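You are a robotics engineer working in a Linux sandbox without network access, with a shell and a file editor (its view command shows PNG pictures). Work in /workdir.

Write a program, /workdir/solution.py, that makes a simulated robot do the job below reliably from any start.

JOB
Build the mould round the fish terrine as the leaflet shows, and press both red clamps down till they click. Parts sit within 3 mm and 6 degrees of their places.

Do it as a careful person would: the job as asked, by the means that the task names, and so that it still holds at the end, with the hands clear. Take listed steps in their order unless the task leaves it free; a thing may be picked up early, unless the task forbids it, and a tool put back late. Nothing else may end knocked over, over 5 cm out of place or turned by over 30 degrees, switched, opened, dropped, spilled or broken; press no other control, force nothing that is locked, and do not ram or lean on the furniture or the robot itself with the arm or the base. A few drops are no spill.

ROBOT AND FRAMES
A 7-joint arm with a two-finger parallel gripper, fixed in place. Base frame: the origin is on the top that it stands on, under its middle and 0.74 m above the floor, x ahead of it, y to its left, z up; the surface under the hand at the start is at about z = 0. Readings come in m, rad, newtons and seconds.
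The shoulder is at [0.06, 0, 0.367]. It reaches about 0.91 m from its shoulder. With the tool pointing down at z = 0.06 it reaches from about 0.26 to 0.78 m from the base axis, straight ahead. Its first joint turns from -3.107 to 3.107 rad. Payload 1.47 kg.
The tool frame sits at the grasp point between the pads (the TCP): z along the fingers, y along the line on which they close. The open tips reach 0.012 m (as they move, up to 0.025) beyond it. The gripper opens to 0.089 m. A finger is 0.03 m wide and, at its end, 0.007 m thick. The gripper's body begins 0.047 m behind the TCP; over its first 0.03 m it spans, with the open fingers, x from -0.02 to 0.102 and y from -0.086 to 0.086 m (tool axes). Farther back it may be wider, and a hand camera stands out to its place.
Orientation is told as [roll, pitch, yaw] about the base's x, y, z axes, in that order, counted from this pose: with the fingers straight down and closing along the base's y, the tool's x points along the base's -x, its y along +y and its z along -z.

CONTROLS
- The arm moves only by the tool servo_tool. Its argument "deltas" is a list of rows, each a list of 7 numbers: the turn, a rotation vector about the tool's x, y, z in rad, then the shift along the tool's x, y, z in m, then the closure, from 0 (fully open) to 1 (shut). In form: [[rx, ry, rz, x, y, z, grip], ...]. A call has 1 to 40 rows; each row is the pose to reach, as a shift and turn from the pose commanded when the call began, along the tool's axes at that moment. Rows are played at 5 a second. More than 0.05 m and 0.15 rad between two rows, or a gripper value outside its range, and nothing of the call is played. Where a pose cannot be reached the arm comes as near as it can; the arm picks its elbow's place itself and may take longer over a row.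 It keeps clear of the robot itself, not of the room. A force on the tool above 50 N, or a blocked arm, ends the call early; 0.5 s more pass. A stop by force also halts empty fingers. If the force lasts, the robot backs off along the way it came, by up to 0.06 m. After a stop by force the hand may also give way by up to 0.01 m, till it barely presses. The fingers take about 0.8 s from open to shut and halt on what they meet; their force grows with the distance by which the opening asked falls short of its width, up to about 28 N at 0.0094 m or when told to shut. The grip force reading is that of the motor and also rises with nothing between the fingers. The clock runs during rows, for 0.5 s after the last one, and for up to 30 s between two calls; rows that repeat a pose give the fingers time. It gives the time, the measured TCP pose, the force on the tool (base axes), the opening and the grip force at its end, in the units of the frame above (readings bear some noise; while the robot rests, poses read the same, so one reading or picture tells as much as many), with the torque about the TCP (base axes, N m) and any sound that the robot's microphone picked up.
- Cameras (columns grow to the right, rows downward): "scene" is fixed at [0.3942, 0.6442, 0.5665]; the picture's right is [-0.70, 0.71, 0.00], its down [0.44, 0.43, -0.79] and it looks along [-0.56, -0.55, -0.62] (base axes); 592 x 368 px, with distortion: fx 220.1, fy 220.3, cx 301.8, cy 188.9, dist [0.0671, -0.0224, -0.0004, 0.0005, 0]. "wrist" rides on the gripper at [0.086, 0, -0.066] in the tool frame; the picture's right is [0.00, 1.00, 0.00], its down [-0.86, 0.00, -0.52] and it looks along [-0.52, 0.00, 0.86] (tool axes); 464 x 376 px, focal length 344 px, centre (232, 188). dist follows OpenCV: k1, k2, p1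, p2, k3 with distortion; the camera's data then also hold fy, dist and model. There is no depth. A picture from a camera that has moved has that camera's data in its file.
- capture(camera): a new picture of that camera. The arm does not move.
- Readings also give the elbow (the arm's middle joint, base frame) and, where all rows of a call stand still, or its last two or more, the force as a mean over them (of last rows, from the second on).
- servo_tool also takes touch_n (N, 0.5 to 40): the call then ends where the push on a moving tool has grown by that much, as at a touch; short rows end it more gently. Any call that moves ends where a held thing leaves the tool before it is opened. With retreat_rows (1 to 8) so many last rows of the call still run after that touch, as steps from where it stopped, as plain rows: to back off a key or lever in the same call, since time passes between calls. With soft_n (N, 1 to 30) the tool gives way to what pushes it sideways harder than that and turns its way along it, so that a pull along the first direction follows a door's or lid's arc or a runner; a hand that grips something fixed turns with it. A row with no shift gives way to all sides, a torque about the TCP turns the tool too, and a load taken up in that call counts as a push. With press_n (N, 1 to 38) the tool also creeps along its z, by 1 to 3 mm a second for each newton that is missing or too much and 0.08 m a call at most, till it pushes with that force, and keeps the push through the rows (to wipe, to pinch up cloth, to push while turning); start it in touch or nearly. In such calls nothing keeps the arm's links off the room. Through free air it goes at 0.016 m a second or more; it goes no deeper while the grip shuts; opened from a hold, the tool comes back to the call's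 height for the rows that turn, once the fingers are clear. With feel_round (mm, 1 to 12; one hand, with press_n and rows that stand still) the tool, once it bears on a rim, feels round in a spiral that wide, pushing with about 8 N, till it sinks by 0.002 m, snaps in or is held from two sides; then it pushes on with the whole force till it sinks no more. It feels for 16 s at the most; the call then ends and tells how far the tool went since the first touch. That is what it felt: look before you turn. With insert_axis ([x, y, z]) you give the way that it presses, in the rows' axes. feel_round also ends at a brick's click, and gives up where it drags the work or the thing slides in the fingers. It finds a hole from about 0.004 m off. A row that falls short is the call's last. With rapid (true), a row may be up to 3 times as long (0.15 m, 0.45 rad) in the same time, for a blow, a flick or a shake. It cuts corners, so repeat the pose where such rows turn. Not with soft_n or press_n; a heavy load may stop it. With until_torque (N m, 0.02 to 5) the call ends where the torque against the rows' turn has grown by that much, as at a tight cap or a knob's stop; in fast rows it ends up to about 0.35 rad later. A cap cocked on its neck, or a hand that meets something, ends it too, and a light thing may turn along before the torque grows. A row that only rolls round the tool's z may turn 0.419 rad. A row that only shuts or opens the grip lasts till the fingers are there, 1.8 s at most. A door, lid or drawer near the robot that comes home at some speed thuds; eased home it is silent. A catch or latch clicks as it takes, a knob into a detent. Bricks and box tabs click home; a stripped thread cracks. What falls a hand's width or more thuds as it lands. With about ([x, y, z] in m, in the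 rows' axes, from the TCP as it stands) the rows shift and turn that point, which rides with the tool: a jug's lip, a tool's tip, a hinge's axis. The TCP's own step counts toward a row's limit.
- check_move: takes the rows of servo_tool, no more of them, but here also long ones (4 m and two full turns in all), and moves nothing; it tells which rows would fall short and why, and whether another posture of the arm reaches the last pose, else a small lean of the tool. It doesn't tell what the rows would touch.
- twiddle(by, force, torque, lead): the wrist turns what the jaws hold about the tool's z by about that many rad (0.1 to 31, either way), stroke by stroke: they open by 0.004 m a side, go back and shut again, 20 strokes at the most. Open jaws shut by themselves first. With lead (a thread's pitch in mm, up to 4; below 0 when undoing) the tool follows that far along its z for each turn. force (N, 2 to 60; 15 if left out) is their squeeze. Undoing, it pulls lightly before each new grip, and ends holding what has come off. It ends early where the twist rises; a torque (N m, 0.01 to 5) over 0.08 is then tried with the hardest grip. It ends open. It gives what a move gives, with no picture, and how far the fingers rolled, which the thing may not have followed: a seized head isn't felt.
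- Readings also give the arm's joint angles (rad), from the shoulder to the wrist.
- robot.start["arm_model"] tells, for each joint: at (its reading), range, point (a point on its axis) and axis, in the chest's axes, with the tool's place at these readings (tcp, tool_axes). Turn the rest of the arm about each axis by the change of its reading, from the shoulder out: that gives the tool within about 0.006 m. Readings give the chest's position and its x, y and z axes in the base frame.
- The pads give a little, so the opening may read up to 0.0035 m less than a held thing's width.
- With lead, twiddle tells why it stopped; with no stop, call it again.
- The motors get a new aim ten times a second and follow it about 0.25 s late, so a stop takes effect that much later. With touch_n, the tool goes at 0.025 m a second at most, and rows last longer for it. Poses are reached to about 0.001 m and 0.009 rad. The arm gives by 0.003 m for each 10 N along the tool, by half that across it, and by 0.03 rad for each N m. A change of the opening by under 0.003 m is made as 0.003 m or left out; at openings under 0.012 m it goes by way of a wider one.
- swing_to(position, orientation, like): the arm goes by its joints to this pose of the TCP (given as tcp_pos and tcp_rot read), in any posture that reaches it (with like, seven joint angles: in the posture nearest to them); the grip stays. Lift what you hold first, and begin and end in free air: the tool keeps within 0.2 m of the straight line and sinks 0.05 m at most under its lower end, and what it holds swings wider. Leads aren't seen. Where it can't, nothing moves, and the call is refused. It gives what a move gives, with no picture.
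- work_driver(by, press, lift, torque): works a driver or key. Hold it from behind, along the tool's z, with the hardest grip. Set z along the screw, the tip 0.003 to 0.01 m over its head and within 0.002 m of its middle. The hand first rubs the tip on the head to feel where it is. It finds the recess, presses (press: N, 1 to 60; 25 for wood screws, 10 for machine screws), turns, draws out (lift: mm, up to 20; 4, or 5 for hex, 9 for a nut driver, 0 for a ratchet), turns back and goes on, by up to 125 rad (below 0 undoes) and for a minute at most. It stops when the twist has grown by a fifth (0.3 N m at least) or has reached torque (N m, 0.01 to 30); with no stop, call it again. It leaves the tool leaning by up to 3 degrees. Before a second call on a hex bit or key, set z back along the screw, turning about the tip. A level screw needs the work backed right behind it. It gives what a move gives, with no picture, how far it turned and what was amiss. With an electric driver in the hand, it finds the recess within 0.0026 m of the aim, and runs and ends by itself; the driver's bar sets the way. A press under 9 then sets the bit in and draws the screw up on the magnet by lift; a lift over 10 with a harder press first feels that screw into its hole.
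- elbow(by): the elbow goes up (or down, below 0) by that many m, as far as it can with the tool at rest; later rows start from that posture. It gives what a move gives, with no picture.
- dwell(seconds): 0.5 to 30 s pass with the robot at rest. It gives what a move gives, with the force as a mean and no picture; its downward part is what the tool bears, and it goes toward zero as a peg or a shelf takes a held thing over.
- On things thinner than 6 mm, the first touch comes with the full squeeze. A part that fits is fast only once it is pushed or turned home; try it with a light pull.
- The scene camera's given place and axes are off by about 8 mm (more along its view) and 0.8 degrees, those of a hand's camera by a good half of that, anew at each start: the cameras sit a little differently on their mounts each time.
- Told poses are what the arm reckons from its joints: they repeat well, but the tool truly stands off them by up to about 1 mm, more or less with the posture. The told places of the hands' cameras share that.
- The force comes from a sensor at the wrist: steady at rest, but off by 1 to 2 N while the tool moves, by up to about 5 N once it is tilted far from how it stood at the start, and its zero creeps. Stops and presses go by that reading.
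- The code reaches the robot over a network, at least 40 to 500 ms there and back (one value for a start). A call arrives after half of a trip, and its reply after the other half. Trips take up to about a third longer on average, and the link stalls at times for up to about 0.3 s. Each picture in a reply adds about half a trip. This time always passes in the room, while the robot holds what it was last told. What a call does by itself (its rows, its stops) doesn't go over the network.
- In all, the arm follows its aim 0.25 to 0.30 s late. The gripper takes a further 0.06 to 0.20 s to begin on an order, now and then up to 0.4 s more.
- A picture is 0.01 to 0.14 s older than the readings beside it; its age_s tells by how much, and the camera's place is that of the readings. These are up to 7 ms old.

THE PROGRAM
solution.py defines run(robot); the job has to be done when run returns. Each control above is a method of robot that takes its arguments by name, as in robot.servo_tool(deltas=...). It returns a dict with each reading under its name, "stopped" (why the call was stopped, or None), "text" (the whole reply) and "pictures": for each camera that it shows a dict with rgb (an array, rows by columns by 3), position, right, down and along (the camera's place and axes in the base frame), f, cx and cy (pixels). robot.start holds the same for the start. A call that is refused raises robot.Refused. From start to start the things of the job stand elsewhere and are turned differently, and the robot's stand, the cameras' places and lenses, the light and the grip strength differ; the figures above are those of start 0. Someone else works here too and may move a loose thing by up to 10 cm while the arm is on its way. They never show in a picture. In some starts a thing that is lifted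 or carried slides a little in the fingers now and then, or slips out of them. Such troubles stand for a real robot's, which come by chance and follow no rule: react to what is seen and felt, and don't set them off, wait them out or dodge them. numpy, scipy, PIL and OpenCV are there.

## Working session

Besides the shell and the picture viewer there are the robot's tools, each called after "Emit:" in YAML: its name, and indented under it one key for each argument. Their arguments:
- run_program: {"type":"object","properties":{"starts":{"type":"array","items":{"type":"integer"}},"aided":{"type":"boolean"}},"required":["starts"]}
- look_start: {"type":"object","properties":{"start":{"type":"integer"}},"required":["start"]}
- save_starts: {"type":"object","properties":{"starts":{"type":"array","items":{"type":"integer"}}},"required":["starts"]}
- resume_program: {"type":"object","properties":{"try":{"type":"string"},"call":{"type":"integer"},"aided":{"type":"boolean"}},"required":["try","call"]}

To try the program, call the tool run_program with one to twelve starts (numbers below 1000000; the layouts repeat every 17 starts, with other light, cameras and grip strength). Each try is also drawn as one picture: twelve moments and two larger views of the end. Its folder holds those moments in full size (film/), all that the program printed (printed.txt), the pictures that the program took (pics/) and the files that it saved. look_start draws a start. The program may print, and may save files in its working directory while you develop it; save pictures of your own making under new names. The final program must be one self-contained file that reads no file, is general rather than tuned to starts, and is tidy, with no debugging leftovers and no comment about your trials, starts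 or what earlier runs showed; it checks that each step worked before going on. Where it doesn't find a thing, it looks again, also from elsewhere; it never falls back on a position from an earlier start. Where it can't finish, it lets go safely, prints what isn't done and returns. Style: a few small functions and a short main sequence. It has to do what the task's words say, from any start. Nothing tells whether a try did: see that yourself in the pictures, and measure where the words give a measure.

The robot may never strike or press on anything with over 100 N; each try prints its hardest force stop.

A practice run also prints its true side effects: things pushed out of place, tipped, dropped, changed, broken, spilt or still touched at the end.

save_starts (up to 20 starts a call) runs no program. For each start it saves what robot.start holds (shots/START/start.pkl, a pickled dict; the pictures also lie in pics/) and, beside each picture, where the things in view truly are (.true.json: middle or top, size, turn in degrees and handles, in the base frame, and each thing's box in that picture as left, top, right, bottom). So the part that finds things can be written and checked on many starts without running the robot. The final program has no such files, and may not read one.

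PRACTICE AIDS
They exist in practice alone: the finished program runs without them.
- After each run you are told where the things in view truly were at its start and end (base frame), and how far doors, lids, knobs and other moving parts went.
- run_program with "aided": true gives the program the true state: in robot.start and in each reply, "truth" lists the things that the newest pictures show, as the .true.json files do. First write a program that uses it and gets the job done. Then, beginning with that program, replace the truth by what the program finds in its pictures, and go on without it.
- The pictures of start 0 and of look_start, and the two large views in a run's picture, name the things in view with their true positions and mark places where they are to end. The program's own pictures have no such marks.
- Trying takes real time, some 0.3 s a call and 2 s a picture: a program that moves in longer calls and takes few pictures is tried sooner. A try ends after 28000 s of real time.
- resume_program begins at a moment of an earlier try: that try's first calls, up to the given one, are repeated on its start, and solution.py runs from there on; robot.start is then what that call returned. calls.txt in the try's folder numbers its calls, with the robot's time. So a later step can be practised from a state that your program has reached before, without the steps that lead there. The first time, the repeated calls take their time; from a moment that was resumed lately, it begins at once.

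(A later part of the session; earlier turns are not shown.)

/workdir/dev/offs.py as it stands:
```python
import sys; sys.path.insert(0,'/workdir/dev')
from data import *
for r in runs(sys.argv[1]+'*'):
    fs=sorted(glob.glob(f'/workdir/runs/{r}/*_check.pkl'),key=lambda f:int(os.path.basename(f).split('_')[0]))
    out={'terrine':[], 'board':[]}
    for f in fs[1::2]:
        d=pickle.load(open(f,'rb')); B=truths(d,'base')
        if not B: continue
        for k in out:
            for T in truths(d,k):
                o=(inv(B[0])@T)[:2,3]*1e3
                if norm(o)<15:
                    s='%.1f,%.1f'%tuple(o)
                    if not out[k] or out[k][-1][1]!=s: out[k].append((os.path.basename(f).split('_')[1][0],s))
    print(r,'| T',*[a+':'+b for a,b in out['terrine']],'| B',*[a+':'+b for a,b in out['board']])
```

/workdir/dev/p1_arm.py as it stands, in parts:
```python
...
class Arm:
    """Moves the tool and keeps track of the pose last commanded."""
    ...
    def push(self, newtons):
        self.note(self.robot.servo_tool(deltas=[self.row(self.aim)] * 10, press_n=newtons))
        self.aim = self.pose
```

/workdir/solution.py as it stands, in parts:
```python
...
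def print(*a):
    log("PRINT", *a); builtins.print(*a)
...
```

```bash
cd /workdir; cat dev/p2_eye.py
```

```text
# ---------------------------------------------------------------- what things look like

# Hue (OpenCV's 0 to 180), its tolerance, and the ranges of saturation and value.
COLOURS = dict(green=(46, 20, (30, 255), (35, 255)), wood=(16, 7, (55, 255), (45, 255)),
               red=(0, 7, (85, 255), (40, 255)), blue=(107, 10, (65, 255), (35, 255)),
               black=(0, 90, (0, 110), (0, 115)), steel=(0, 90, (0, 62), (45, 255)))
AXES = np.eye(3)


def box_edges(middle, size, radius=0.0):
    """Rows of (point, direction, normal, normal, radius) along the rounded edges of a box."""
    half, rows = np.array(size) / 2 - radius, []
    for along, s, t in product(range(3), (-1, 1), (-1, 1)):
        a, b = s * AXES[(along + 1) % 3], t * AXES[(along + 2) % 3]
        count = round(1.4 * np.sqrt(half[along] / 0.0005))
        rows += [np.r_[middle + (a + b + AXES[along] * ((2 * k + 1) / count - 1)) * half,
                       AXES[along], a, b, radius] for k in range(count)]
    return rows


def ring_edges(middle, radius, count=12):
    """The same rows round the top rim of an upright cylinder."""
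    outward = [np.array([np.cos(a), np.sin(a), 0]) for a in np.arange(count) * 2 * np.pi / count]
    return [np.r_[middle + radius * out, np.cross(AXES[2], out), AXES[2], out, 0] for out in outward]


def spaced(half, count=1):
    """Even steps from -half to half, the middle one first."""
    return sorted(np.linspace(-half, half, 2 * count + 1), key=abs)


def spots(colour, xs, ys, zs):
    return [(colour, point) for point in product(xs, ys, zs)]


def table_round(length, width):
    return (spots("blue", spaced(0.45 * length, 2), (-width / 2 - 0.011, width / 2 + 0.011), [0.012])
            + spots("blue", (-length / 2 - 0.011, length / 2 + 0.011), spaced(0.4 * width), [0.012]))


class Shape:
    """A thing as boxes, edges and coloured spots: x along it, z up, the origin under its middle."""

    def __init__(self, name, boxes, paint, sharp=lambda x, y, z: True, rings=(), sure=0.25, roof=None):
        self.name, self.boxes = name, boxes
        self.sure = sure                                # a rating that other things don't reach by chance
        self.roof = roof                                # the corner of a level face that hides what is under it
        self.edges = np.array([row for box in boxes for row in box_edges(*box) if sharp(*abs(row[:3]))]
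                              + [row for ring in rings for row in ring_edges(*ring)])
        self.colours = np.array([list(COLOURS).index(colour) for colour, _ in paint])
        self.spots = np.array([point for _, point in paint], float)
        self.half = np.max([np.add(np.abs(box[0]), np.divide(box[1], 2)) for box in boxes], axis=0)
        self.head, self.middle = shift(z=self.edges[:, 2].max() - 0.007), shift(z=self.half[2] / 2)

    def moved(self, poses, nudges):
        """The poses after shifts and turns about a point just under the thing's top."""
        return poses @ self.head @ nudges @ inv(self.head)

    def covers(self, pose):
        return [(pose @ shift(*box[0]), np.array(box[1])) for box in self.boxes]


def plate(name, length, colour, slot_x, mouth_z, sure):
    ear = length / 2 - slot_x - 0.0027
    pieces = (0, 2 * slot_x - 0.0054), ((length - ear) / 2, ear), ((ear - length) / 2, ear)
    return Shape(name, [((x, 0, 0.033), (size, 0.004, 0.066)) for x, size in pieces],
                 spots(colour, spaced(0.4 * length, 2), [0], (0.042, 0.022, 0.06)),
                 lambda x, y, z: abs(x - slot_x) > 0.003 or abs(z - mouth_z) < 0.032, sure=sure)


def rack(name, length, width):
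    return Shape(name, [((0, 0, 0.006), (length, width, 0.012), 0.0015)],
                 spots("steel", spaced(0.44 * length), (-0.44 * width, 0.44 * width), [0.004])
                 + table_round(length, width),
                 lambda x, y, z: z > 0.01 and (x < 0.43 * length or y < 0.43 * width))


SLAB, PLINTH = ((0, 0, 0.008), (0.219, 0.129, 0.0156), 0.001), ((0, 0, 0.0215), (0.1608, 0.0553, 0.01), 0.0005)
SOCKETS = [(socket, 0.0085) for socket in product((-0.05, 0.05), (-0.052, 0.052), [0.032])]
BASE_PAINT = spots("steel", spaced(0.1, 2), spaced(0.055), [0.016]) + table_round(0.22, 0.13)
BARE_BASE = Shape("mould base", [SLAB, PLINTH], BASE_PAINT, lambda x, y, z: z > 0.0255 or 0.0145 < z < 0.015, SOCKETS)
BASE = Shape("mould base", [SLAB], BASE_PAINT, lambda x, y, z: z > 0.0145, SOCKETS)
TRAY, DRAINER = rack("tray", 0.25, 0.27), rack("drainer", 0.25, 0.23)
TERRINE = Shape("terrine", [((0, 0, 0.025), (0.157, 0.0526, 0.05), 0.0045), ((0, 0, 0.025), (0.157, 0.047, 0.0446))],
                spots("green", spaced(0.07, 3), spaced(0.018), [0.05]), lambda x, y, z: z > 0.0454 and (x > 0.078 or x < 0.073 and y < 0.023))
LONG_PLATE = plate("long plate", 0.194, "steel", 0.084, 0.066, sure=0.47)
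END_PLATE = plate("end plate", 0.092, "black", 0.031, 0, sure=0.38)
BOARD = Shape("pressing board", [((0, 0, 0.005), (0.16, 0.055, 0.01), 0.001),
                                 ((0, 0, 0.023), (0.024, 0.024, 0.026), 0.012)],
              spots("wood", spaced(0.072, 3), (-0.02, 0.02), [0.01]), lambda x, y, z: z < 0.01)
CLAMP = Shape("clamp", [((0, 0, 0.086), (0.1215, 0.0136, 0.014), 0.0022)]
              + [((x, 0, 0.04), (0.006, 0.006, 0.079), 0.0029) for x in (-0.052, 0.052)],
              spots("red", spaced(0.054, 4), [0], [0.088]), lambda x, y, z: not 0.062 < z < 0.08, roof=(0.062, 0.008, 0.08))


def finger_covers(tool, opening):
    """Boxes round the two fingers."""
    tip = tip_reach(opening)
    return [(tool @ shift(0, sign * (opening + thick) / 2, (end - 0.03) / 2), np.array([wide, thick, end + 0.03]))
            for wide, thick, end in ((0.032, 0.009, tip + 0.001), (0.036, 0.02, tip - 0.022), (0.04, 0.043, tip - 0.036))
            for sign in (-1, 1)]


# ---------------------------------------------------------------- finding things in pictures

RANDOM = np.random.default_rng(0)


class View:
    """A picture of the hand camera, with its colours and its distances to edges by direction."""

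    def __init__(self, picture, fingers):
        self.fingers, self.told = fingers, shift(*picture["position"])
        self.told[:3, :3] = Rotation.from_matrix(
            np.column_stack([picture["right"], picture["down"], picture["along"]])).as_matrix()
        self.focus, self.middle = picture["f"], np.array([picture["cx"], picture["cy"]]) - 0.5
        self.rgb = picture["rgb"].astype(np.float32)
        smooth = cv2.GaussianBlur(picture["rgb"], (0, 0), 0.9)
        h, s, v = cv2.split(cv2.cvtColor(smooth, cv2.COLOR_RGB2HSV).astype(int))
        self.colours = np.array([(abs((h - hue + 90) % 180 - 90) <= width) & (s >= s0) & (s <= s1)
                                 & (v >= v0) & (v <= v1) for hue, width, (s0, s1), (v0, v1) in COLOURS.values()])
        dx, dy = (cv2.Sobel(smooth, cv2.CV_32F, *d) for d in ((1, 0), (0, 1)))
        across = 0.5 * np.arctan2((2 * dx * dy).sum(2), (dx * dx - dy * dy).sum(2))
        edges = cv2.Canny(smooth, 18, 36, L2gradient=True) > 0
        self.distance = np.array([cv2.distanceTransform(
            np.uint8(~(edges & (abs(np.cos(across - a)) < 0.3))), cv2.DIST_L2, 3) for a in np.arange(12) * np.pi / 12])

    def set_up(self, mount, covers=()):
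        """Takes up the camera's true place on its mount, and how deep it sees past the covers."""
        self.camera = self.told @ mount
        height, width = self.rgb.shape[:2]
        rays = np.array([*(np.mgrid[0.5:height:2, 0.5:width:2][::-1] - self.middle[:, None, None]) / self.focus])
        rays = np.float32([*rays, np.ones_like(rays[0])])
        depth = np.full(rays.shape[1:], 9.0)
        for pose, size in [*self.fingers, *covers]:
            local = inv(pose) @ self.camera
            ends = (np.outer((-0.5, 0.5), size) - local[:3, 3])[..., None, None] / (np.tensordot(local[:3, :3], rays, 1) + 1e-9)
            enter, leave = ends.min(0).max(0), ends.max(0).min(0)
            depth = np.where((enter > 0) & (enter < leave), np.minimum(depth, enter - 0.002), depth)
        self.depth = cv2.resize(cv2.erode(depth, np.ones((3, 3))), (width, height), interpolation=cv2.INTER_NEAREST)
        self.depth[:3] = self.depth[-3:] = self.depth[:, :3] = self.depth[:, -3:] = 0
        return self

    def pixels(self, points):
        return points[..., :2] / np.maximum(points[..., 2:], 0.01) * self.focus + self.middle

    def sees(self, points):
        """The nearest row and column of points in the camera's frame, and whether they show."""
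        pixels = self.pixels(points)
        u, v = (np.clip(pixels[..., k] + 0.5, 0, self.depth.shape[1 - k] - 1).astype(int) for k in (0, 1))
        return v, u, (points[..., 2] > 0.01) & (points[..., 2] < self.depth[v, u])

    def outline(self, edges, poses, roof=None):
        """Edges at these poses: points in the camera's frame, directions in the picture, which face it."""
        local = (inv(self.camera) @ poses).astype(np.float32)
        point, along, a, b, radius = np.split(edges.astype(np.float32), (3, 6, 9, 12), 1)
        sight = -local[..., None, :3, 3] @ local[..., :3, :3] - point
        front_a, front_b = (np.einsum("...k,...k", sight, normal)[..., None] for normal in (a, b))
        bulge = (a * abs(front_b) + b * abs(front_a)) / (np.hypot(front_a, front_b) + 1e-9)
        facing = (front_a * front_b < 0) | ((front_a > 0) & (radius < 0.0015))
        if roof:
            way = (roof[2] - point[:, 2:]) / np.maximum(sight[..., 2:], 1e-6)
            facing &= (way < 0) | (abs(point + way * sight)[..., :2] > roof[:2]).any(-1, keepdims=True)
        point, along = apply(local, point + radius * bulge), along @ np.swapaxes(local[..., :3, :3], -1, -2)
        return point, along[..., :2] * point[..., 2:] - point[..., :2] * along[..., 2:], facing[..., 0]

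    def match(self, shape, pose, reach):
        """The shape's edges that show, where the picture has each, its normal and its contrast."""
        points, along, shows = self.outline(shape.edges, pose, shape.roof)
        shows &= self.sees(points)[2]
        at, along = self.pixels(points[shows]), along[shows] / norm(along[shows], axis=1, keepdims=True)
        normal, steps = along[:, ::-1] * (1, -1), np.arange(-reach - 1, reach + 1.1, 0.25)
        if not len(at):
            return shape.edges[shows], at, normal, at[:, 0]
        line = at[:, None] + steps[:, None] * normal[:, None]
        profile = sum(cv2.remap(self.rgb, np.float32(line + k * along[:, None]), None, cv2.INTER_CUBIC,
                                borderMode=cv2.BORDER_REPLICATE) for k in (-2, -1, 0, 1, 2)) / 5
        slope, steps = norm(profile[:, 6:] - profile[:, :-6], axis=2), steps[4:-4]
        left, mid, right = slope[:, :-2], slope[:, 1:-1], slope[:, 2:]
        peaks = np.sqrt(mid) * (mid > left) * (mid >= right)
        best = np.arange(len(at)), (peaks * np.exp(-0.5 * (steps / reach) ** 2)).argmax(1)
        fine = 0.125 * (left - right)[best] / np.minimum((left - 2 * mid + right)[best], -1e-6)
        found = at + (steps[best[1]] + fine.clip(-0.25, 0.25))[:, None] * normal
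        return shape.edges[shows], found, normal, peaks[best] ** 2


def rate(views, shape, poses, blur):
    """How well each pose fits the views (0 to 1), with edges up to blur metres off; what is hidden counts a little."""
    edges = shape.edges[np.linspace(0, len(shape.edges) - 1, int(np.clip(0.4 / blur, 50, 150))).astype(int)]
    hits = edge_count = painted = spot_count = 0
    for view in views:
        points, along, facing = view.outline(edges, poses, shape.roof)
        v, u, shows = view.sees(points)
        direction = np.rint(np.arctan2(along[..., 1], along[..., 0]) * 12 / np.pi).astype(int) % 12
        reach = 1.5 + blur * view.focus / np.maximum(points[..., 2], 0.1)
        hits = hits + (np.maximum(0, 1 - view.distance[direction, v, u] / reach) * (facing & shows)).sum(1)
        edge_count = edge_count + (facing * np.where(shows, 1, 0.15)).sum(1)
        v, u, shows = view.sees(apply(inv(view.camera) @ poses, shape.spots))
        painted = painted + (view.colours[shape.colours, v, u] & shows).sum(1)
        spot_count = spot_count + np.where(shows, 1, 0.1).sum(1)
    return hits / edge_count * np.minimum(1, 1.25 * painted / spot_count) ** 2


def scatter(shape, poses, spread, count):
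    """Poses at random within the spread (three shifts, three turns) of the given ones."""
    six = RANDOM.uniform(-1, 1, (count, 6)) * spread
    nudges = np.tile(np.eye(4), (count, 1, 1))
    nudges[:, :3, 3], nudges[:, :3, :3] = six[:, :3], Rotation.from_rotvec(six[:, 3:]).as_matrix()
    return shape.moved(poses[np.arange(count) % len(poses)], nudges)


def guesses(views, shape, near, radius, attitudes):
    """Poses in these attitudes round a place, wherever the pictures show the shape's colours."""
    steps = np.arange(-radius, radius, 0.008)
    places = np.array([shift(*near[:2, 3] + (x, y)) for x in steps for y in steps if np.hypot(x, y) < radius])
    found = []
    for angle, attitude in product(np.arange(18) * np.pi / 18, attitudes):
        poses, painted, seen = places @ turn(z=angle) @ attitude, 0, 0
        for view in views:
            v, u, shows = view.sees(apply(inv(view.camera) @ poses, shape.spots[::2]))
            painted, seen = painted + (view.colours[shape.colours[::2], v, u] & shows).sum(1), seen + shows.sum(1)
        found.append(poses[painted > 0.5 * seen + 1])
    return np.concatenate(found)


def search(views, shape, poses, spread):
    """Narrows many poses down to the few that fit the views best."""
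    for scale, keep in ((1, 200), (0.6, 60), (0.35, 20), (0.2, 8), (0.1, 3)):
        ratings = np.concatenate([rate(views, shape, poses[k:k + 1000], 0.008 * scale)
                                  for k in range(0, len(poses), 1000)])
        order = np.argsort(-ratings)
        cells = np.unique(np.rint(poses[order, :3, 3] / (0.008 * scale)), axis=0, return_index=True)[1]
        best = poses[order[np.sort(cells)[:keep]]]
        poses = np.concatenate([best, scatter(shape, best, spread * scale, 800 + 10 * len(best))])
    return best


def refine(views, shape, pose, give, play=(0,) * 6):
    """Fits the shape's edges to the views, as far as give lets its pose and play the camera's mount.

    Gives the pose and the change of the mount.
    """
    give = np.r_[give, play]
    x, free = np.zeros(12), np.flatnonzero(give)

    def seen_as(view, y):
        return view.camera @ inv(view.camera @ nudge(y[6:])) @ shape.moved(pose, nudge(y[:6]))

    def misses(y, found):
        return np.concatenate([((view.pixels(view.outline(edges, seen_as(view, y))[0]) - at) * normal).sum(1)
                               for view, (edges, at, normal, _) in zip(views, found)])

    for reach in (6, 4, 3, 2, 2):
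        found = [view.match(shape, seen_as(view, x), reach) for view in views]
        contrast, miss = np.concatenate([f[3] for f in found]), misses(x, found)
        slopes = np.array([(misses(x + 5e-4 * np.eye(12)[k], found) - miss) / 5e-4 * give[k] for k in free]).T
        for _ in range(4):
            weight = (contrast > 8) * np.minimum(1, contrast / 40) / (1 + (4 * miss / reach) ** 2) / 2
            step = -np.linalg.solve(slopes.T * weight @ slopes + np.eye(len(free)),
                                    slopes.T @ (weight * miss) + x[free] / give[free])
            x[free] += step * give[free]
            miss = miss + slopes @ step
    return shape.moved(pose, nudge(x[:6])), nudge(x[6:])


def fit(views, shape, poses, give):
    """The best of these poses once refined, and its rating."""
    poses = np.array([refine(views, shape, pose, give)[0] for pose in poses])
    ratings = rate(views, shape, poses, 0.001)
    return poses[ratings.argmax()], ratings.max()


LEVEL = np.array([0.006, 0.006, 0, 0, 0, 0.1])          # how a guess at a thing standing level may be off
ASKEW = np.array([0.006, 0.006, 0.012, 0.12, 0.12, 0.1])
FALLEN = np.array([0.008, 0.012, 0.008, 0.3, 0.12, 0.15])


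def tumbled(shape):
    """Attitudes in which a thing may lie after a fall: flat, leaning, or standing on something."""
    upright = shape.half[2] / 2
    lying = (1.57, 0.008), (1.57, 0.022), (1.57, 0.088), (1.15, 0.025), (1.15, 0.04), (0.6, upright + 0.005)
    return ([shift(z=z) @ turn(x=sign * roll) @ inv(shape.middle) for roll, z in lying for sign in (1, -1)]
            + [shift(z=z) for z in (0.002, 0.014, 0.026, 0.08)])


def find(views, shape, *trials):
    """Tries (poses, spread, rating needed); a later trial counts only if it fits clearly better. Gives a pose or None."""
    best, bar = None, 0
    for poses, spread, needed in trials:
        if len(poses) and bar < 0.85:
            pose, rating = fit(views, shape, search(views, shape, np.array(poses), spread), spread)
            if rating > max(needed, bar):
                best, bar = pose, 1.15 * rating + 0.02
    return best
```

```bash
cd /workdir; for d in runs/03[4-8]_*; do echo "$(basename $d): $(grep "push" $d/log.txt | awk '{printf "%s:%s:%s ", $3,$4,$5}')"; done
```

```text
034_start25: 
035_start25: 
036_start19: 18:0.1096:snap 18:0.1095:snap 
036_start22: 18:0.1095:snap 18:0.1096:snap 
036_start25: 18:0.1094:snap 18:0.1095:snap 
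036_start27: 18:0.1095:snap 18:0.1098:snap 
036_start28: 18:0.1094:snap 18:0.1096:snap 
036_start29: 18:0.1095:snap 18:0.109:snap 
036_start30: 18:0.1096:snap 18:0.1096:snap 
036_start31: 18:0.1102:snap 18:0.1103:snap 
036_start32: 18:0.1094:None 18:0.1093:snap 
036_start33: 18:0.1095:snap 18:0.1095:snap 
037_start1: 18:0.1093:snap 18:0.1093:snap 
037_start10: 
037_start12: 
037_start16: 
037_start7: 
037_start8: 
038_start10: 18:0.1103:None 26:0.1102:None 34:0.1094:snap 18:0.1103:None 26:0.1094:snap 
038_start12: 18:0.1099:snap 18:0.1103:snap 
038_start16: 18:0.1099:None 26:0.1098:None 34:0.1097:None 18:0.1098:None 26:0.1096:None 34:0.1088:snap 18:0.1099:None 26:0.1098:None 34:0.1098:None 18:0.1098:None 26:0.1097:None 34:0.1097:None 18:0.1098:None 26:0.1098:None 34:0.1097:None 
038_start7: 18:0.1096:snap 18:0.1097:snap 
038_start8: 18:0.1096:snap 18:0.1096:snap grep: runs/034_start25/log.txt: No such file or directory
grep: runs/035_start25/log.txt: No such file or directory
```

```bash
cd /workdir; grep -v -E "    fit" runs/038_start16/log.txt | cut -c1-200 | sed -n '50,200p'; ls runs/038_start16 | head -20; cat runs/038_start16/printed.txt
```

```text
[59|375s] seek terrine err [ 0.1 -0.2 -0. ] 0.4 tilt 0.0/0
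[59|375s] located base err [ 0.1 -0.2 -0. ] 0.4 tilt 0.0/0
[65|398s] seek long plate err [-0.   0.6  0. ] -0.1 tilt 0.0/0
[65|426s]   ways [1.7 1.9 3.3] 3.1
[68|450s] approach long plate err [-0.5  0.9 -0. ] -0.1 tilt 0.0/0 standing [0.    0.    0.046] tool z [ 0.04  0.29 -0.96] [ 1.1  1.  -0.1  1.3  0.3  0.6 -0.6]
[68|454s]   move True {'touch_n': 4} [-0.0001  0.0003 -0.0001] 0.0294  None
[68|456s]   shut 0.0038 [-0.6, -0.2, -0.2]
[68|462s] picked 0.0038 [-0.4, 0.0, -1.8]
[69|466s]   in hand [ 0.  0.  0.  0. -0. -0.] err [-0.2  0.6  4. ] 0.3 tilt 0.1/0
[69|466s]   base err [-0.2  0.  -0. ] 0.3 tilt 0.0/0
[70|470s]   in hand [ 0.  0. -0.  0. -0. -0.] err [-0.2  0.6  3.4] 0.2 tilt 0.2/0
[70|470s]   base err [-0.1 -0.   0. ] 0.3 tilt 0.0/0
[70|475s]   move True {'touch_n': 3.0} [-0.0001 -0.0002 -0.0001] 0.0038  None
[70|478s] put
[72|487s]   base err [-0.3  0.2  0. ] 0.3 tilt 0.0/0
[72|487s] SEATED long plate [ 0.0004 -0.0002  0.      0.      0.     -0.    ] err [ 0.2 -0.1 -0. ] 0.3 tilt 0.0/0
[72|494s]   ways [1.7 1.7 1.8] 4.8
[75|520s] approach long plate err [-0.4  0.2  0. ] -0.4 tilt 0.0/0 standing [0.    0.    0.046] tool z [ 0.02  0.15 -0.99] [ 1.2  1.  -0.   1.2  0.1  0.8 -0.3]
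[75|523s]   move True {'touch_n': 4} [-0.0007 -0.0002 -0.0002] 0.0294  None
[75|525s]   shut 0.0038 [0.2, -0.1, -0.3]
[75|531s] picked 0.0038 [-0.1, 0.0, -1.6]
[76|536s]   in hand [-0.  0. -0. -0.  0. -0.] err [-0.   0.2  0.1] 0.3 tilt 0.2/0
[76|536s]   base err [0.3 0.2 0. ] 0.3 tilt 0.0/0
[77|539s]   in hand [-0.  0.  0.  0.  0. -0.] err [0.8 0.1 0.2] 0.2 tilt 0.2/0
[77|539s]   base err [0.1 0.1 0. ] 0.3 tilt 0.0/0
[77|544s]   move True {'touch_n': 3.0} [-0.0008 -0.0002  0.0001] 0.0038  None
[77|548s] put
[79|556s]   base err [-0.2  0.3  0. ] 0.3 tilt 0.0/0
[79|556s] SEATED long plate [ 0.0004  0.0001  0.      0.      0.     -0.003 ] err [0.3 0.4 0. ] 0.2 tilt 0.0/0
[79|562s]   ways [1.2 1.2 1.3] 1.5
[82|585s] approach end plate err [ 0.1  0.1 -0. ] -0.3 tilt 0.0/0 standing [0.    0.    0.042] tool z [-0. -0. -1.] [ 1.3  0.9  0.   1.4 -0.   0.9 -0.2]
[82|589s]   move True {'touch_n': 4} [-0.0004  0.0004  0.0005] 0.0294  None
[82|591s]   shut 0.0038 [-0.2, -0.2, -0.1]
[82|596s] picked 0.0038 [-0.1, -0.1, -0.3]
[82|596s] !! JOLT base at end plate 0.077
[83|598s]   in hand [ 0.  0.  0. -0. -0.  0.] err [-0.   0.5  0.4] 0.3 tilt 0.2/0
[83|598s] PRINT the base is not where it was; trying again
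[83|610s]   move True {'touch_n': 3} [-0.0001  0.      0.0003] 0.0038  None
[89|637s] seek terrine err [ 0.3 -0.3 -0. ] 0.9 tilt 0.0/0
[89|637s] located base err [ 0.3 -0.3 -0. ] 0.9 tilt 0.0/0
[95|659s] seek end plate err [-0.1 -0.5  0. ] -0.5 tilt 0.0/0
[95|671s]   ways [1.1 1.2 1.3] 2.7
[98|695s] approach end plate err [-0.3 -0.   0. ] -0.5 tilt 0.0/0 standing [0.    0.    0.042] tool z [-0. -0. -1.] [ 1.2  0.9  0.   1.4 -0.   0.9 -0.1]
[98|698s]   move True {'touch_n': 4} [-0.0004 -0.0002  0.0001] 0.0304  None
[98|701s]   shut 0.0038 [-0.2, -0.4, -0.4]
[98|706s] picked 0.0038 [-0.2, -0.2, -0.4]
[99|708s]   in hand [ 0.  0.  0. -0.  0.  0.] err [-0.7 -0.   0.1] -0.2 tilt 0.3/0
[99|708s]   base err [-0.4  0.1  0. ] 0.4 tilt 0.0/0
[100|711s]   in hand [ 0. -0.  0. -0. -0.  0.] err [-0.7 -0.2  0.5] 0.3 tilt 0.2/0
[100|711s]   base err [-0.4  0.2  0. ] 0.4 tilt 0.0/0
[100|717s]   move True {'touch_n': 5} [-0.0001 -0.     -0.0001] 0.0038  None
[100|720s] put
[102|729s]   base err [-0.3  0.   0. ] 0.3 tilt 0.0/0
[102|729s] SEATED end plate [ 0.0002 -0.      0.      0.      0.     -0.0005] err [0.2 0.1 0. ] 0.3 tilt 0.0/0
[102|736s]   ways [   1.4    8.3 1010.7] 2.5
[105|756s] approach end plate err [0.2 0.2 0. ] -0.3 tilt 0.0/0 standing [0.    0.    0.042] tool z [ 0.04  0.29 -0.96] [ 1.3  1.  -0.   1.2  0.1  0.6 -0.2]
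[105|759s]   move True {'touch_n': 4} [-0.0004  0.0005  0.0001] 0.0304  None
[105|762s]   shut 0.0038 [-0.1, -0.6, -0.2]
[105|767s] picked 0.0038 [-0.1, -0.4, -0.2]
[106|771s]   in hand [-0.  0.  0. -0.  0.  0.] err [0.7 0.7 1. ] 0.5 tilt 0.2/0
[106|771s]   base err [-0.3  0.2  0. ] 0.3 tilt 0.0/0
[107|774s]   in hand [-0.  0.  0. -0.  0.  0.] err [0.3 0.7 0.1] 0.5 tilt 0.2/0
[107|774s]   base err [-0.2  0.4  0. ] 0.2 tilt 0.0/0
[107|779s]   move True {'touch_n': 5} [0.0001 0.0002 0.0001] 0.0038  None
[107|783s] put
[109|792s]   base err [-0.2  0.1  0. ] 0.3 tilt 0.0/0
[109|792s] SEATED end plate [-0.0003 -0.0002  0.      0.      0.     -0.0014] err [0.3 0.4 0. ] 0.2 tilt 0.0/0
[109|797s]   ways [1.1 1.4 1.7] 4.4
[112|820s] approach pressing board err [-0.1 -0.1  0. ] -0.1 tilt 0.0/0 standing [0.    0.    0.016] tool z [ 0. -0. -1.] [ 0.9  0.  -0.3  2.9  0.   0.2 -2.6]
[112|824s]   move True {'touch_n': 4} [0.0004 0.0001 0.0002] 0.0451  None
[112|826s]   shut 0.0237 [-0.5, -0.3, -0.1]
[112|830s] picked 0.0237 [-0.4, -0.7, -1.0]
[113|836s]   in hand [ 0.0002  0.0011  0.0016 -0.0125  0.      0.0039] err [-0.2  0.8  1.6] 0.4 tilt 0.7/0
[113|836s]   base err [-0.4  0.   0. ] 0.4 tilt 0.0/0
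[114|839s]   in hand [ 0.0001  0.0012  0.0015 -0.0013  0.      0.0034] err [-0.6  0.7  1.7] 0.4 tilt 0.7/1
[114|839s]   base err [-0.2 -0.1  0. ] 0.4 tilt 0.0/0
[114|843s]   move False {'touch_n': 3.0} [-0.0002  0.0003  0.0049] 0.0237 row 3: the force on the tool changed by None
[114|847s] put
[116|856s]   base err [-0.4  0.2  0. ] 0.3 tilt 0.0/0
[116|856s] SEATED pressing board [-0.0004 -0.0002  0.      0.      0.      0.0008] err [-0.1 -0.5  0. ] 0.4 tilt 0.0/0
[116|861s]   ways [1.  1.1 1.3] 2.6
[119|882s] approach clamp err [ 0.   0.2 -1.5] 0.0 tilt 3.2/3 standing [0.    0.    0.072] tool z [ 0.06 -0.   -1.  ] [ 0.7  0.1 -0.3  2.5  0.   0.5 -1.2]
[119|886s]   move True {'touch_n': 4} [-0.0003  0.     -0.    ] 0.0397  None
[119|888s]   shut 0.0141 [-0.4, -0.5, 0.1]
[119|892s] picked 0.0141 [-0.8, -0.7, -0.7]
[119|892s] !! JOLT base at clamp 0.074
[120|898s]   in hand [-0.      0.0002  0.0007  0.      0.      0.    ] err [ 0.6  0.6 -0.8] 0.1 tilt 0.2/0
[120|898s] PRINT the base is not where it was; trying again
[120|911s]   move False {'touch_n': 3} [0.0003 0.0002 0.0032] 0.0141 row 8: the force on the tool changed by None
[126|939s] seek pressing board err [-0.6 -0.2  0. ] 0.2 tilt 0.0/0
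[126|939s] located base err [-0.6 -0.2  0. ] 0.2 tilt 0.0/0
[132|962s] seek clamp err [ 0.2  0.1 -0.5] -0.0 tilt 0.0/0
[132|968s]   ways [1.  1.2 1.3] 2.6
[135|991s] approach clamp err [ 0.5 -0.  -0.5] -0.1 tilt 0.0/0 standing [0.    0.    0.072] tool z [-0. -0. -1.] [ 0.6  0.1 -0.2  2.5  0.   0.5 -1.2]
[135|994s]   move True {'touch_n': 4} [-0.     -0.0001  0.0002] 0.0397  None
[135|997s]   shut 0.0141 [-0.7, -0.6, 0.0]
[135|1001s] picked 0.0141 [-0.8, -0.7, -1.0]
[136|1006s]   in hand [ 0.      0.0002 -0.0006  0.      0.      0.    ] err [ 0.2  0.6 -1.3] 0.3 tilt 0.1/0
[136|1006s]   base err [-0.2  0.   0. ] 0.3 tilt 0.0/0
[137|1011s]   in hand [-0.      0.0001 -0.0016  0.      0.      0.    ] err [-0.3  0.6 -1.9] 0.3 tilt 0.1/0
[137|1011s]   base err [-0.3 -0.   0. ] 0.4 tilt 0.0/0
[137|1015s]   move True {'touch_n': 8} [ 0.      0.0004 -0.0003] 0.0141  None
[137|1019s] put
[139|1028s]   base err [-0.3  0.3  0. ] 0.3 tilt 0.0/0
[139|1028s] SEATED clamp [ 0.0008 -0.0001 -0.      0.      0.     -0.0024] err [0.5 0.5 0.5] 0.2 tilt 0.0/0
[139|1032s]   ways [1.  1.2 1.5] 2.8
[142|1055s] approach clamp err [ 0.1  0.5 -1.2] -0.1 tilt 3.8/4 standing [0.    0.    0.072] tool z [ 0.07 -0.   -1.  ] [ 0.5 -0.1 -0.1  2.7 -0.   0.5 -1.1]
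[142|1058s]   move True {'touch_n': 4} [-0.0003 -0.0004  0.0006] 0.0397  None
[142|1061s]   shut 0.0141 [-0.7, 0.0, -0.2]
[142|1065s] picked 0.0141 [-0.8, -0.5, -0.8]
[143|1069s]   in hand [ 0.     -0.0001 -0.0014 -0.      0.     -0.    ] err [ 0.2  0.7 -1. ] 0.4 tilt 0.0/0
[143|1069s]   base err [-0.4  0.1  0. ] 0.3 tilt 0.0/0
[144|1073s]   in hand [ 0.     -0.     -0.0015 -0.      0.     -0.    ] err [ 0.   0.6 -1.7] 0.4 tilt 0.0/0
[144|1073s]   base err [-0.3  0.   0. ] 0.5 tilt 0.0/0
[144|1077s]   move True {'touch_n': 8} [-0.0003 -0.0002  0.0002] 0.0141  None
[144|1081s] put
[146|1090s]   base err [-0.4  0.1  0. ] 0.3 tilt 0.0/0
[146|1090s] SEATED clamp [ 0.0004 -0.0001  0.      0.      0.     -0.0002] err [-0.4  0.4  0.5] 0.3 tilt 0.0/0
[152|1111s]   base err [-0.3  0.2  0. ] 0.2 tilt 0.0/0
[152|1111s] located base err [-0.3  0.2  0. ] 0.2 tilt 0.0/0
[152|1114s]   shut 0.0 [-1.0, -0.3, 0.0]
[152|1122s]   move False {'touch_n': 3} [0.0002 0.0001 0.0033] 0.0 row 2: the force on the tool changed by None
[152|1124s]   push 18 0.1099 None
[152|1127s]   push 26 0.1098 None
[152|1130s]   push 34 0.1097 None
[152|1132s]   move False {} [-0.0009 -0.0027 -0.015 ] 0.0  None
[152|1136s]   ways [0.7 0.8 0.9] 2.6
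[155|1158s] approach clamp err [-0.5 -0.8  0.5] 0.3 tilt 0.0/0 standing [0.    0.    0.072] tool z [-0. -0. -1.] [ 0.7  0.3  0.5  2.3 -0.2  0.6  0.1]
[155|1161s]   move True {'touch_n': 4} [-0.0005 -0.0001 -0.0001] 0.0397  None
[155|1164s]   shut 0.0141 [-1.0, 0.2, 0.1]
[155|1168s] picked 0.0141 [-0.9, -0.3, -0.9]
[156|1169s]   in hand [-0.     -0.0001 -0.0006 -0.      0.      0.    ] err [-0.5 -0.5  0.1] 0.1 tilt 0.0/0
[156|1169s]   base err [-0.4  0.2  0. ] 0.4 tilt 0.0/0
[157|1173s]   in hand [ 0.     -0.0001 -0.0012 -0.      0.      0.    ] err [-0.2 -0.1 -1.5] 0.1 tilt 0.0/0
[157|1173s]   base err [-0.4 -0.1  0. ] 0.3 tilt 0.0/0
[157|1177s]   move True {'touch_n': 8} [-0.0002  0.0004 -0.0001] 0.0141  None
[157|1181s] put
[159|1190s]   base err [-0.1  0.3  0. ] 0.3 tilt 0.0/0
[159|1190s] SEATED clamp [-0.0006  0.0004  0.      0.      0.     -0.0051] err [-0.4 -0.4  0.5] 0.0 tilt 0.0/0
[165|1210s]   base err [-0.4 -0.   0. ] 0.2 tilt 0.0/0
[165|1210s] located base err [-0.4 -0.   0. ] 0.2 tilt 0.0/0
[165|1214s]   shut 0.0 [-0.7, 0.0, -0.4]
[165|1221s]   move False {'touch_n': 3} [ 0.0004 -0.0002  0.0031] 0.0 row 2: the force on the tool changed by None
[165|1224s]   push 18 0.1098 None
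[165|1227s]   push 26 0.1096 None
[165|1230s]   push 34 0.1088 snap
[165|1231s]   move False {} [-0.0002 -0.0014 -0.0143] 0.0  None
[171|1253s]   base err [-0.2  0.1  0. ] 0.2 tilt 0.0/0
[171|1253s] located base err [-0.2  0.1  0. ] 0.2 tilt 0.0/0
[171|1256s]   shut 0.0 [-0.6, -0.5, -0.3]
[171|1263s]   move False {'touch_n': 3} [ 0.0001 -0.0005  0.0031] 0.0 row 2: the force on the tool changed by None
01_survey.pkl
02_survey.pkl
03_survey.pkl
04_survey.pkl
05_survey.pkl
06_survey.pkl
07_survey.pkl
08_survey.pkl
09_survey.pkl
100_end_put.pkl
101_end_check.pkl
102_end_check.pkl
103_end_find.pkl
104_end_find.pkl
105_end_find.pkl
106_end_put.pkl
107_end_put.pkl
108_end_check.pkl
109_end_check.pkl
10_survey.pkl
the base is not where it was; trying again
the base is not where it was; trying again
the base is not where it was; trying again
the base is not where it was; trying again
Stopped: a clamp does not click. Not done: fasten clamp
```

```bash
cd /workdir; ls runs/038_start16 | grep -v pkl; grep -n "press_n" runs/038_start16/calls.txt | cut -c1-300 | head -20; head -5 runs/038_start16/calls.txt | cut -c1-300; diff dev/p3_036.py dev/p3_job.py; cat dev/x_move.py; cat dev/resume.py
```

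```text
calls.txt
film
film.png
log.txt
pics
printed.txt
solution.py
1 6.5 s swing_to
2 6.8 s capture
3 9.2 s swing_to
4 9.5 s capture
5 12.0 s swing_to
204,206c204,217
<             if rating < 0.12:
<                 pose = find(views, BASE, (guesses(views, BASE, self.base, 0.12, [shift()]), LEVEL, 0.25))
<             self.base = self.base if pose is None else facing(pose, self.base)
---
>             if rating < 0.3:
>                 raise Mishap("the base is not where it was")
>             self.base = pose
> 
>     def locate_base(self):
>         """Looks round at the base; if it has been moved, finds it by what lies uppermost on it."""
>         views = self.look_round(self.base)
>         try:
>             self.track_base(views)
>         except Mishap:
>             built, self.built = self.built, []
>             shape, seat = [(BARE_BASE, shift()), *(thing for thing in built if thing[0] in (TERRINE, BOARD))][-1]
>             self.base = facing(self.seek(shape, self.base, 0.15, views, seat[2, 3]) @ inv(seat), self.base)
>             self.built = built
422a434,436
>         if part.shape is TERRINE:                       # from straight above, it hides the base
>             sides = [self.arm.aim @ shift(y=y) for y in (-0.07, 0.07)]
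>             self.carry(part, min(sides, key=lambda tool: abs(norm(tool[:2, 3]) - 0.45)))
433d446
<         self.put_back()
489a503
>                 self.put_back()
491c505,507
<                 pose = self.seek(part.shape, self.arm.pose, 0.2, fallen=True)
---
>                 near = self.arm.pose
>                 self.locate_base()
>                 pose = self.seek(part.shape, near, 0.2, fallen=True)
502c518
<         self.rise()
---
>         self.locate_base()

# ---- practice: wrong beliefs, as if a thing had been moved
import random
MOVE = dict(rng=None, done=set())
def jolt(self, pose, key, chance):
    if MOVE["rng"] is None: MOVE["rng"] = random.Random(int(1e5 * abs(self.mount[0, 3])))
    r = MOVE["rng"]
    if key in MOVE["done"] or r.random() > chance: return pose
    MOVE["done"].add(key)
    for _ in range(50):
        a, d = r.uniform(0, 6.28), r.uniform(0.02, 0.1)
        new = shift(d * np.cos(a), d * np.sin(a)) @ pose @ turn(z=r.uniform(-0.3, 0.3))
        if 0.33 < norm(new[:2, 3]) < 0.75 or norm(new[:2, 3]) > norm(pose[:2, 3]) < 0.4: break
    log("!! JOLT", key, round(d, 3)); return new
_put1, _approach1 = Bench.put, Bench.approach
def put1(self, part, seat, grasp):
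    self.base = jolt(self, self.base, "base at " + part.shape.name, 0.6)
    return _put1(self, part, seat, grasp)
def approach1(self, part, guess, seat):
    return _approach1(self, part, jolt(self, guess, part.shape.name, 0.0), seat)
Bench.put, Bench.approach = put1, approach1
# python dev/resume.py run:picture:step ...   -> appends a run() that begins mid-way with the state of that picture
import sys,pickle,base64; sys.path.insert(0,'/workdir/dev')
from data import *
S=[]
for a in sys.argv[1:]:
    run,n,step=a.split(':'); d=shot(run,int(n)); d0=shot(run,24)
    longs=[p for k,p in d0['things'] if k=='long plate']; ends=np.mean([p[:2,3] for k,p in d0['things'] if k=='end plate'],0)
    outer=max(longs,key=lambda p:norm(p[:2,3]-ends)); ledge=outer if (ends-outer[:2,3])@outer[:2,1]<0 else outer@turn(z=np.pi)
    S.append(dict(tcp=d['tool'][:3,3].tolist(),mount=d['mount'].tolist(),base=d['base'].tolist(),drainer=(ledge@shift(0,-0.072,-0.004)).tolist(),tray=[p for k,p in d0['things'] if k=='pressing board'][0].tolist(),things=[(k,p.tolist()) for k,p in d['things']],step=int(step)))
open('/workdir/solution.py','a').write('\nSTATES = '+repr(S)+'''
import builtins; builtins.print = lambda *a, **k: None
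def run(robot):
    bench = Bench(robot)
    st = min(STATES, key=lambda s: norm(np.subtract(s["tcp"], robot.start["tcp_pos"])))
    bench.mount, bench.base, bench.drainer, bench.tray = (np.array(st[k]) for k in ("mount", "base", "drainer", "tray"))
    bench.arm.opening, bench.pulled = robot.start["opening"], True
    steps = [(part, seat) for part in PARTS for seat in part.seats]
    by = {p.shape.name: p.shape for p in PARTS}
    things = [(by[k], np.array(p)) for k, p in st["things"]]
    bench.loose, bench.built = things[:len(things) - st["step"]], [(s, inv(bench.base) @ p) for s, p in things[len(things) - st["step"]:]]
    shape = steps[st["step"]][0].shape
    bench.loose.append((shape, bench.seek(shape, bench.arm.pose, 0.2, fallen=True)))
    for part, seat in steps[st["step"]:]:
        if part.shape is not shape: break
        try:
            bench.install(part, seat)
            if part.shape is CLAMP:
                bench.fasten(part, seat)
        except (Trouble, robot.Refused) as trouble:
            log("!! FAILED", part.shape.name, trouble)
            bench.put_back()
            break
    bench.rise()
''')
```

```bash
cd /workdir; awk '$2>1105 && $2<1135' runs/038_start16/calls.txt; awk '$2>1245 && $2<1275' runs/038_start16/calls.txt; python dev/offs.py 038; grep -v -E "    fit" runs/038_start10/log.txt | tail -32 | cut -c1-200
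```

```text
513 1105.2 s swing_to
514 1105.6 s capture
515 1108.1 s swing_to
516 1108.4 s capture
517 1110.8 s swing_to
518 1111.1 s capture
519 1114.0 s servo_tool
520 1116.3 s swing_to
521 1118.5 s servo_tool
522 1120.1 s servo_tool
523 1121.6 s servo_tool
524 1124.5 s servo_tool
525 1127.2 s servo_tool
526 1130.1 s servo_tool
527 1131.7 s servo_tool
528 1134.1 s servo_tool
587 1245.3 s capture
588 1247.7 s swing_to
589 1248.0 s capture
590 1250.4 s swing_to
591 1250.7 s capture
592 1253.2 s swing_to
593 1253.4 s capture
594 1255.6 s servo_tool
595 1257.7 s swing_to
596 1259.9 s servo_tool
597 1261.5 s servo_tool
598 1263.1 s servo_tool
599 1265.9 s servo_tool
600 1268.7 s servo_tool
601 1271.5 s servo_tool
602 1273.1 s servo_tool
603 1274.3 s servo_tool
038_start7 | T t:0.0,0.0 | B b:0.9,-1.1
038_start8 | T t:0.0,0.0 | B b:0.0,0.0
038_start10 | T t:-8.5,0.3 t:0.7,0.7 | B b:0.7,0.7
038_start12 | T t:-1.1,-0.9 t:0.1,1.0 | B b:0.1,1.0
038_start16 | T t:-0.0,0.0 | B b:-0.0,0.0
[174|1210s]   move True {'touch_n': 8} [-0.      0.0002 -0.0002] 0.0139  None
[174|1213s] put
[176|1222s]   base err [-0.4 -0.1  0. ] -0.4 tilt 0.0/0
[176|1222s] SEATED clamp [-0.0001  0.      0.      0.      0.      0.0058] err [-0.7 -0.6  0.5] -0.1 tilt 0.0/0
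[176|1226s]   ways [1.1 1.3 1.3] 2.6
[179|1248s] approach clamp err [-0.1  3.3 -0.5] -0.3 tilt 0.0/4 standing [0.    0.    0.072] tool z [-0. -0. -1.] [-0.4 -0.1 -0.1  2.7 -0.   0.5 -1.3]
[179|1251s]   move True {'touch_n': 4} [-0.0001  0.      0.0001] 0.0396  None
[179|1253s]   shut 0.0139 [1.0, -0.8, 0.8]
[179|1258s] picked 0.0139 [-0.1, -0.1, -0.7]
[180|1262s]   in hand [-0.      0.0001 -0.001   0.      0.      0.    ] err [-0.7  0.5 -0.9] -0.3 tilt 0.1/1
[180|1262s]   base err [-0.4 -0.1  0. ] -0.5 tilt 0.0/0
[181|1265s]   in hand [ 0.      0.     -0.0005  0.      0.      0.    ] err [0.  1.  0.1] -0.3 tilt 0.1/1
[181|1265s]   base err [-0.3 -0.2  0. ] -0.4 tilt 0.0/0
[181|1269s]   move True {'touch_n': 8} [-0.0003  0.0005 -0.0002] 0.0139  None
[181|1272s] put
[183|1281s]   base err [-0.5 -0.1 -0. ] -0.4 tilt 0.0/0
[183|1281s] SEATED clamp [0.0002 0.0002 0.     0.     0.     0.0002] err [-0.5 -0.   0.5] -0.4 tilt 0.0/0
[189|1301s]   base err [-0.5 -0.  -0. ] -0.5 tilt 0.0/0
[189|1301s] located base err [-0.5 -0.  -0. ] -0.5 tilt 0.0/0
[189|1304s]   shut 0.0 [-0.1, 0.4, -0.1]
[189|1310s]   move False {'touch_n': 3} [ 0.0002 -0.0004  0.0038] 0.0 row 2: the force on the tool changed by None
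[189|1313s]   push 18 0.1103 None
[189|1316s]   push 26 0.1102 None
[189|1318s]   push 34 0.1094 snap
[189|1320s]   move False {} [-0.0015 -0.0009 -0.014 ] 0.0  None
[195|1340s]   base err [-0.5 -0.1 -0. ] -0.5 tilt 0.0/0
[195|1340s] located base err [-0.5 -0.1 -0. ] -0.5 tilt 0.0/0
[195|1343s]   shut 0.0 [-0.1, -0.1, -0.3]
[195|1349s]   move False {'touch_n': 3} [-0.0003  0.      0.0036] 0.0 row 2: the force on the tool changed by None
[195|1352s]   push 18 0.1103 None
[195|1355s]   push 26 0.1094 snap
[195|1356s]   move False {} [-0.0019 -0.0005 -0.012 ] 0.0  None
```

View /workdir/runs/038_start16/film.png

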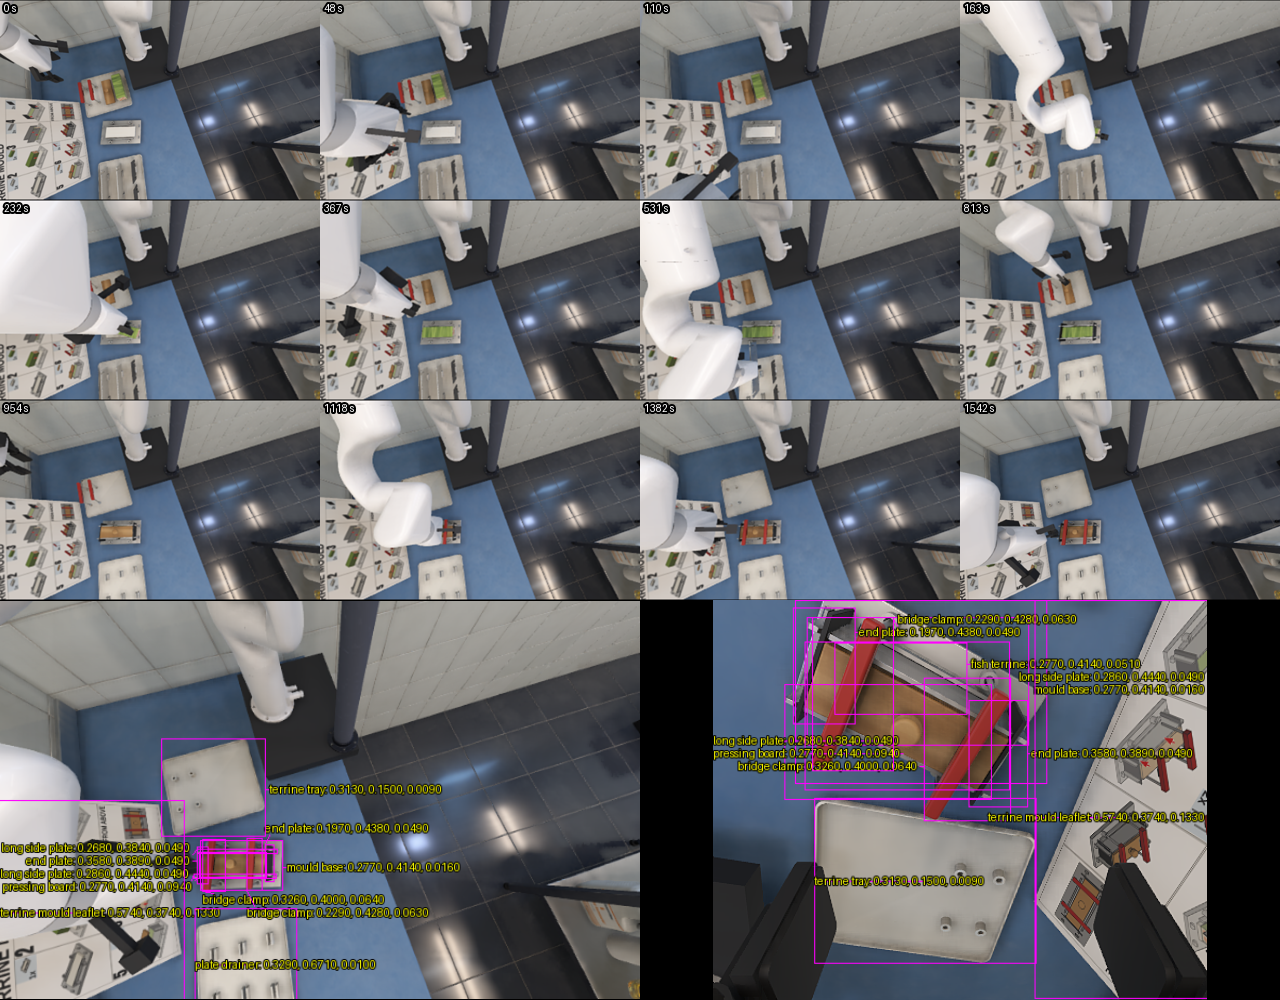

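```bash
cd /workdir; for d in runs/0[12]*_start* runs/03[0-3]_start*; do [ -f $d/log.txt ] && grep -q push $d/log.txt && echo "$(basename $d): $(grep " push" $d/log.txt | awk '{printf "%s:%s:%s ", $3,$4,$5}')"; done | grep -E "26:|start(10|16|27|33|44|50):"; echo; for d in runs/0[12]*_start* runs/03[0-3]_start*; do [ -f $d/log.txt ] && grep " push" $d/log.txt; done | awk '{print $3,$5}' | sort | uniq -c
```

```text
023_start44: 18:0.1098:snap 18:0.1099:snap 
033_start22: 18:0.1087: 26:0.1086: 34:0.1084: 
033_start26: 18:0.1101:snap 18:0.1099:snap 

      1 18 
     53 18 snap
      3 18 thudsnap
      1 18 thudthudsnap
      1 26 
      1 34 
```

```bash
cd /workdir; cat dev/p1_arm.py dev/p2_eye.py dev/p3_job.py > solution.py; cat >> solution.py <<'EOF'

def run(robot):
    np.set_printoptions(precision=4, suppress=True, linewidth=170)
    arm = Arm(robot); arm.opening = 0
    print(arm.pose, arm.joints)
    def show(tag):
        r = arm.reply
        print(tag, r["tcp_pos"], r["tcp_rot"], r["contact_force"], r["torque"], r.get("heard"))
        print("   ", [(t["centre"], t["yaw"], t["tilt"]) for t in r.get("truth", []) if t["name"] in ("bridge clamp", "mould base")])
    show("start")
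    for n in (18, 26, 34):
        arm.push(n); show(n)
        print(arm.reply["text"][:600])
    o = robot.capture(camera="scene"); print([(t["centre"], t["yaw"], t["tilt"]) for t in o.get("truth", []) if t["name"] in ("bridge clamp", "mould base")])
    o = robot.capture(camera="wrist"); print([(t["centre"], t["yaw"], t["tilt"]) for t in o.get("truth", []) if t["name"] in ("bridge clamp", "mould base")])
EOF
```

```text
(no output)
```

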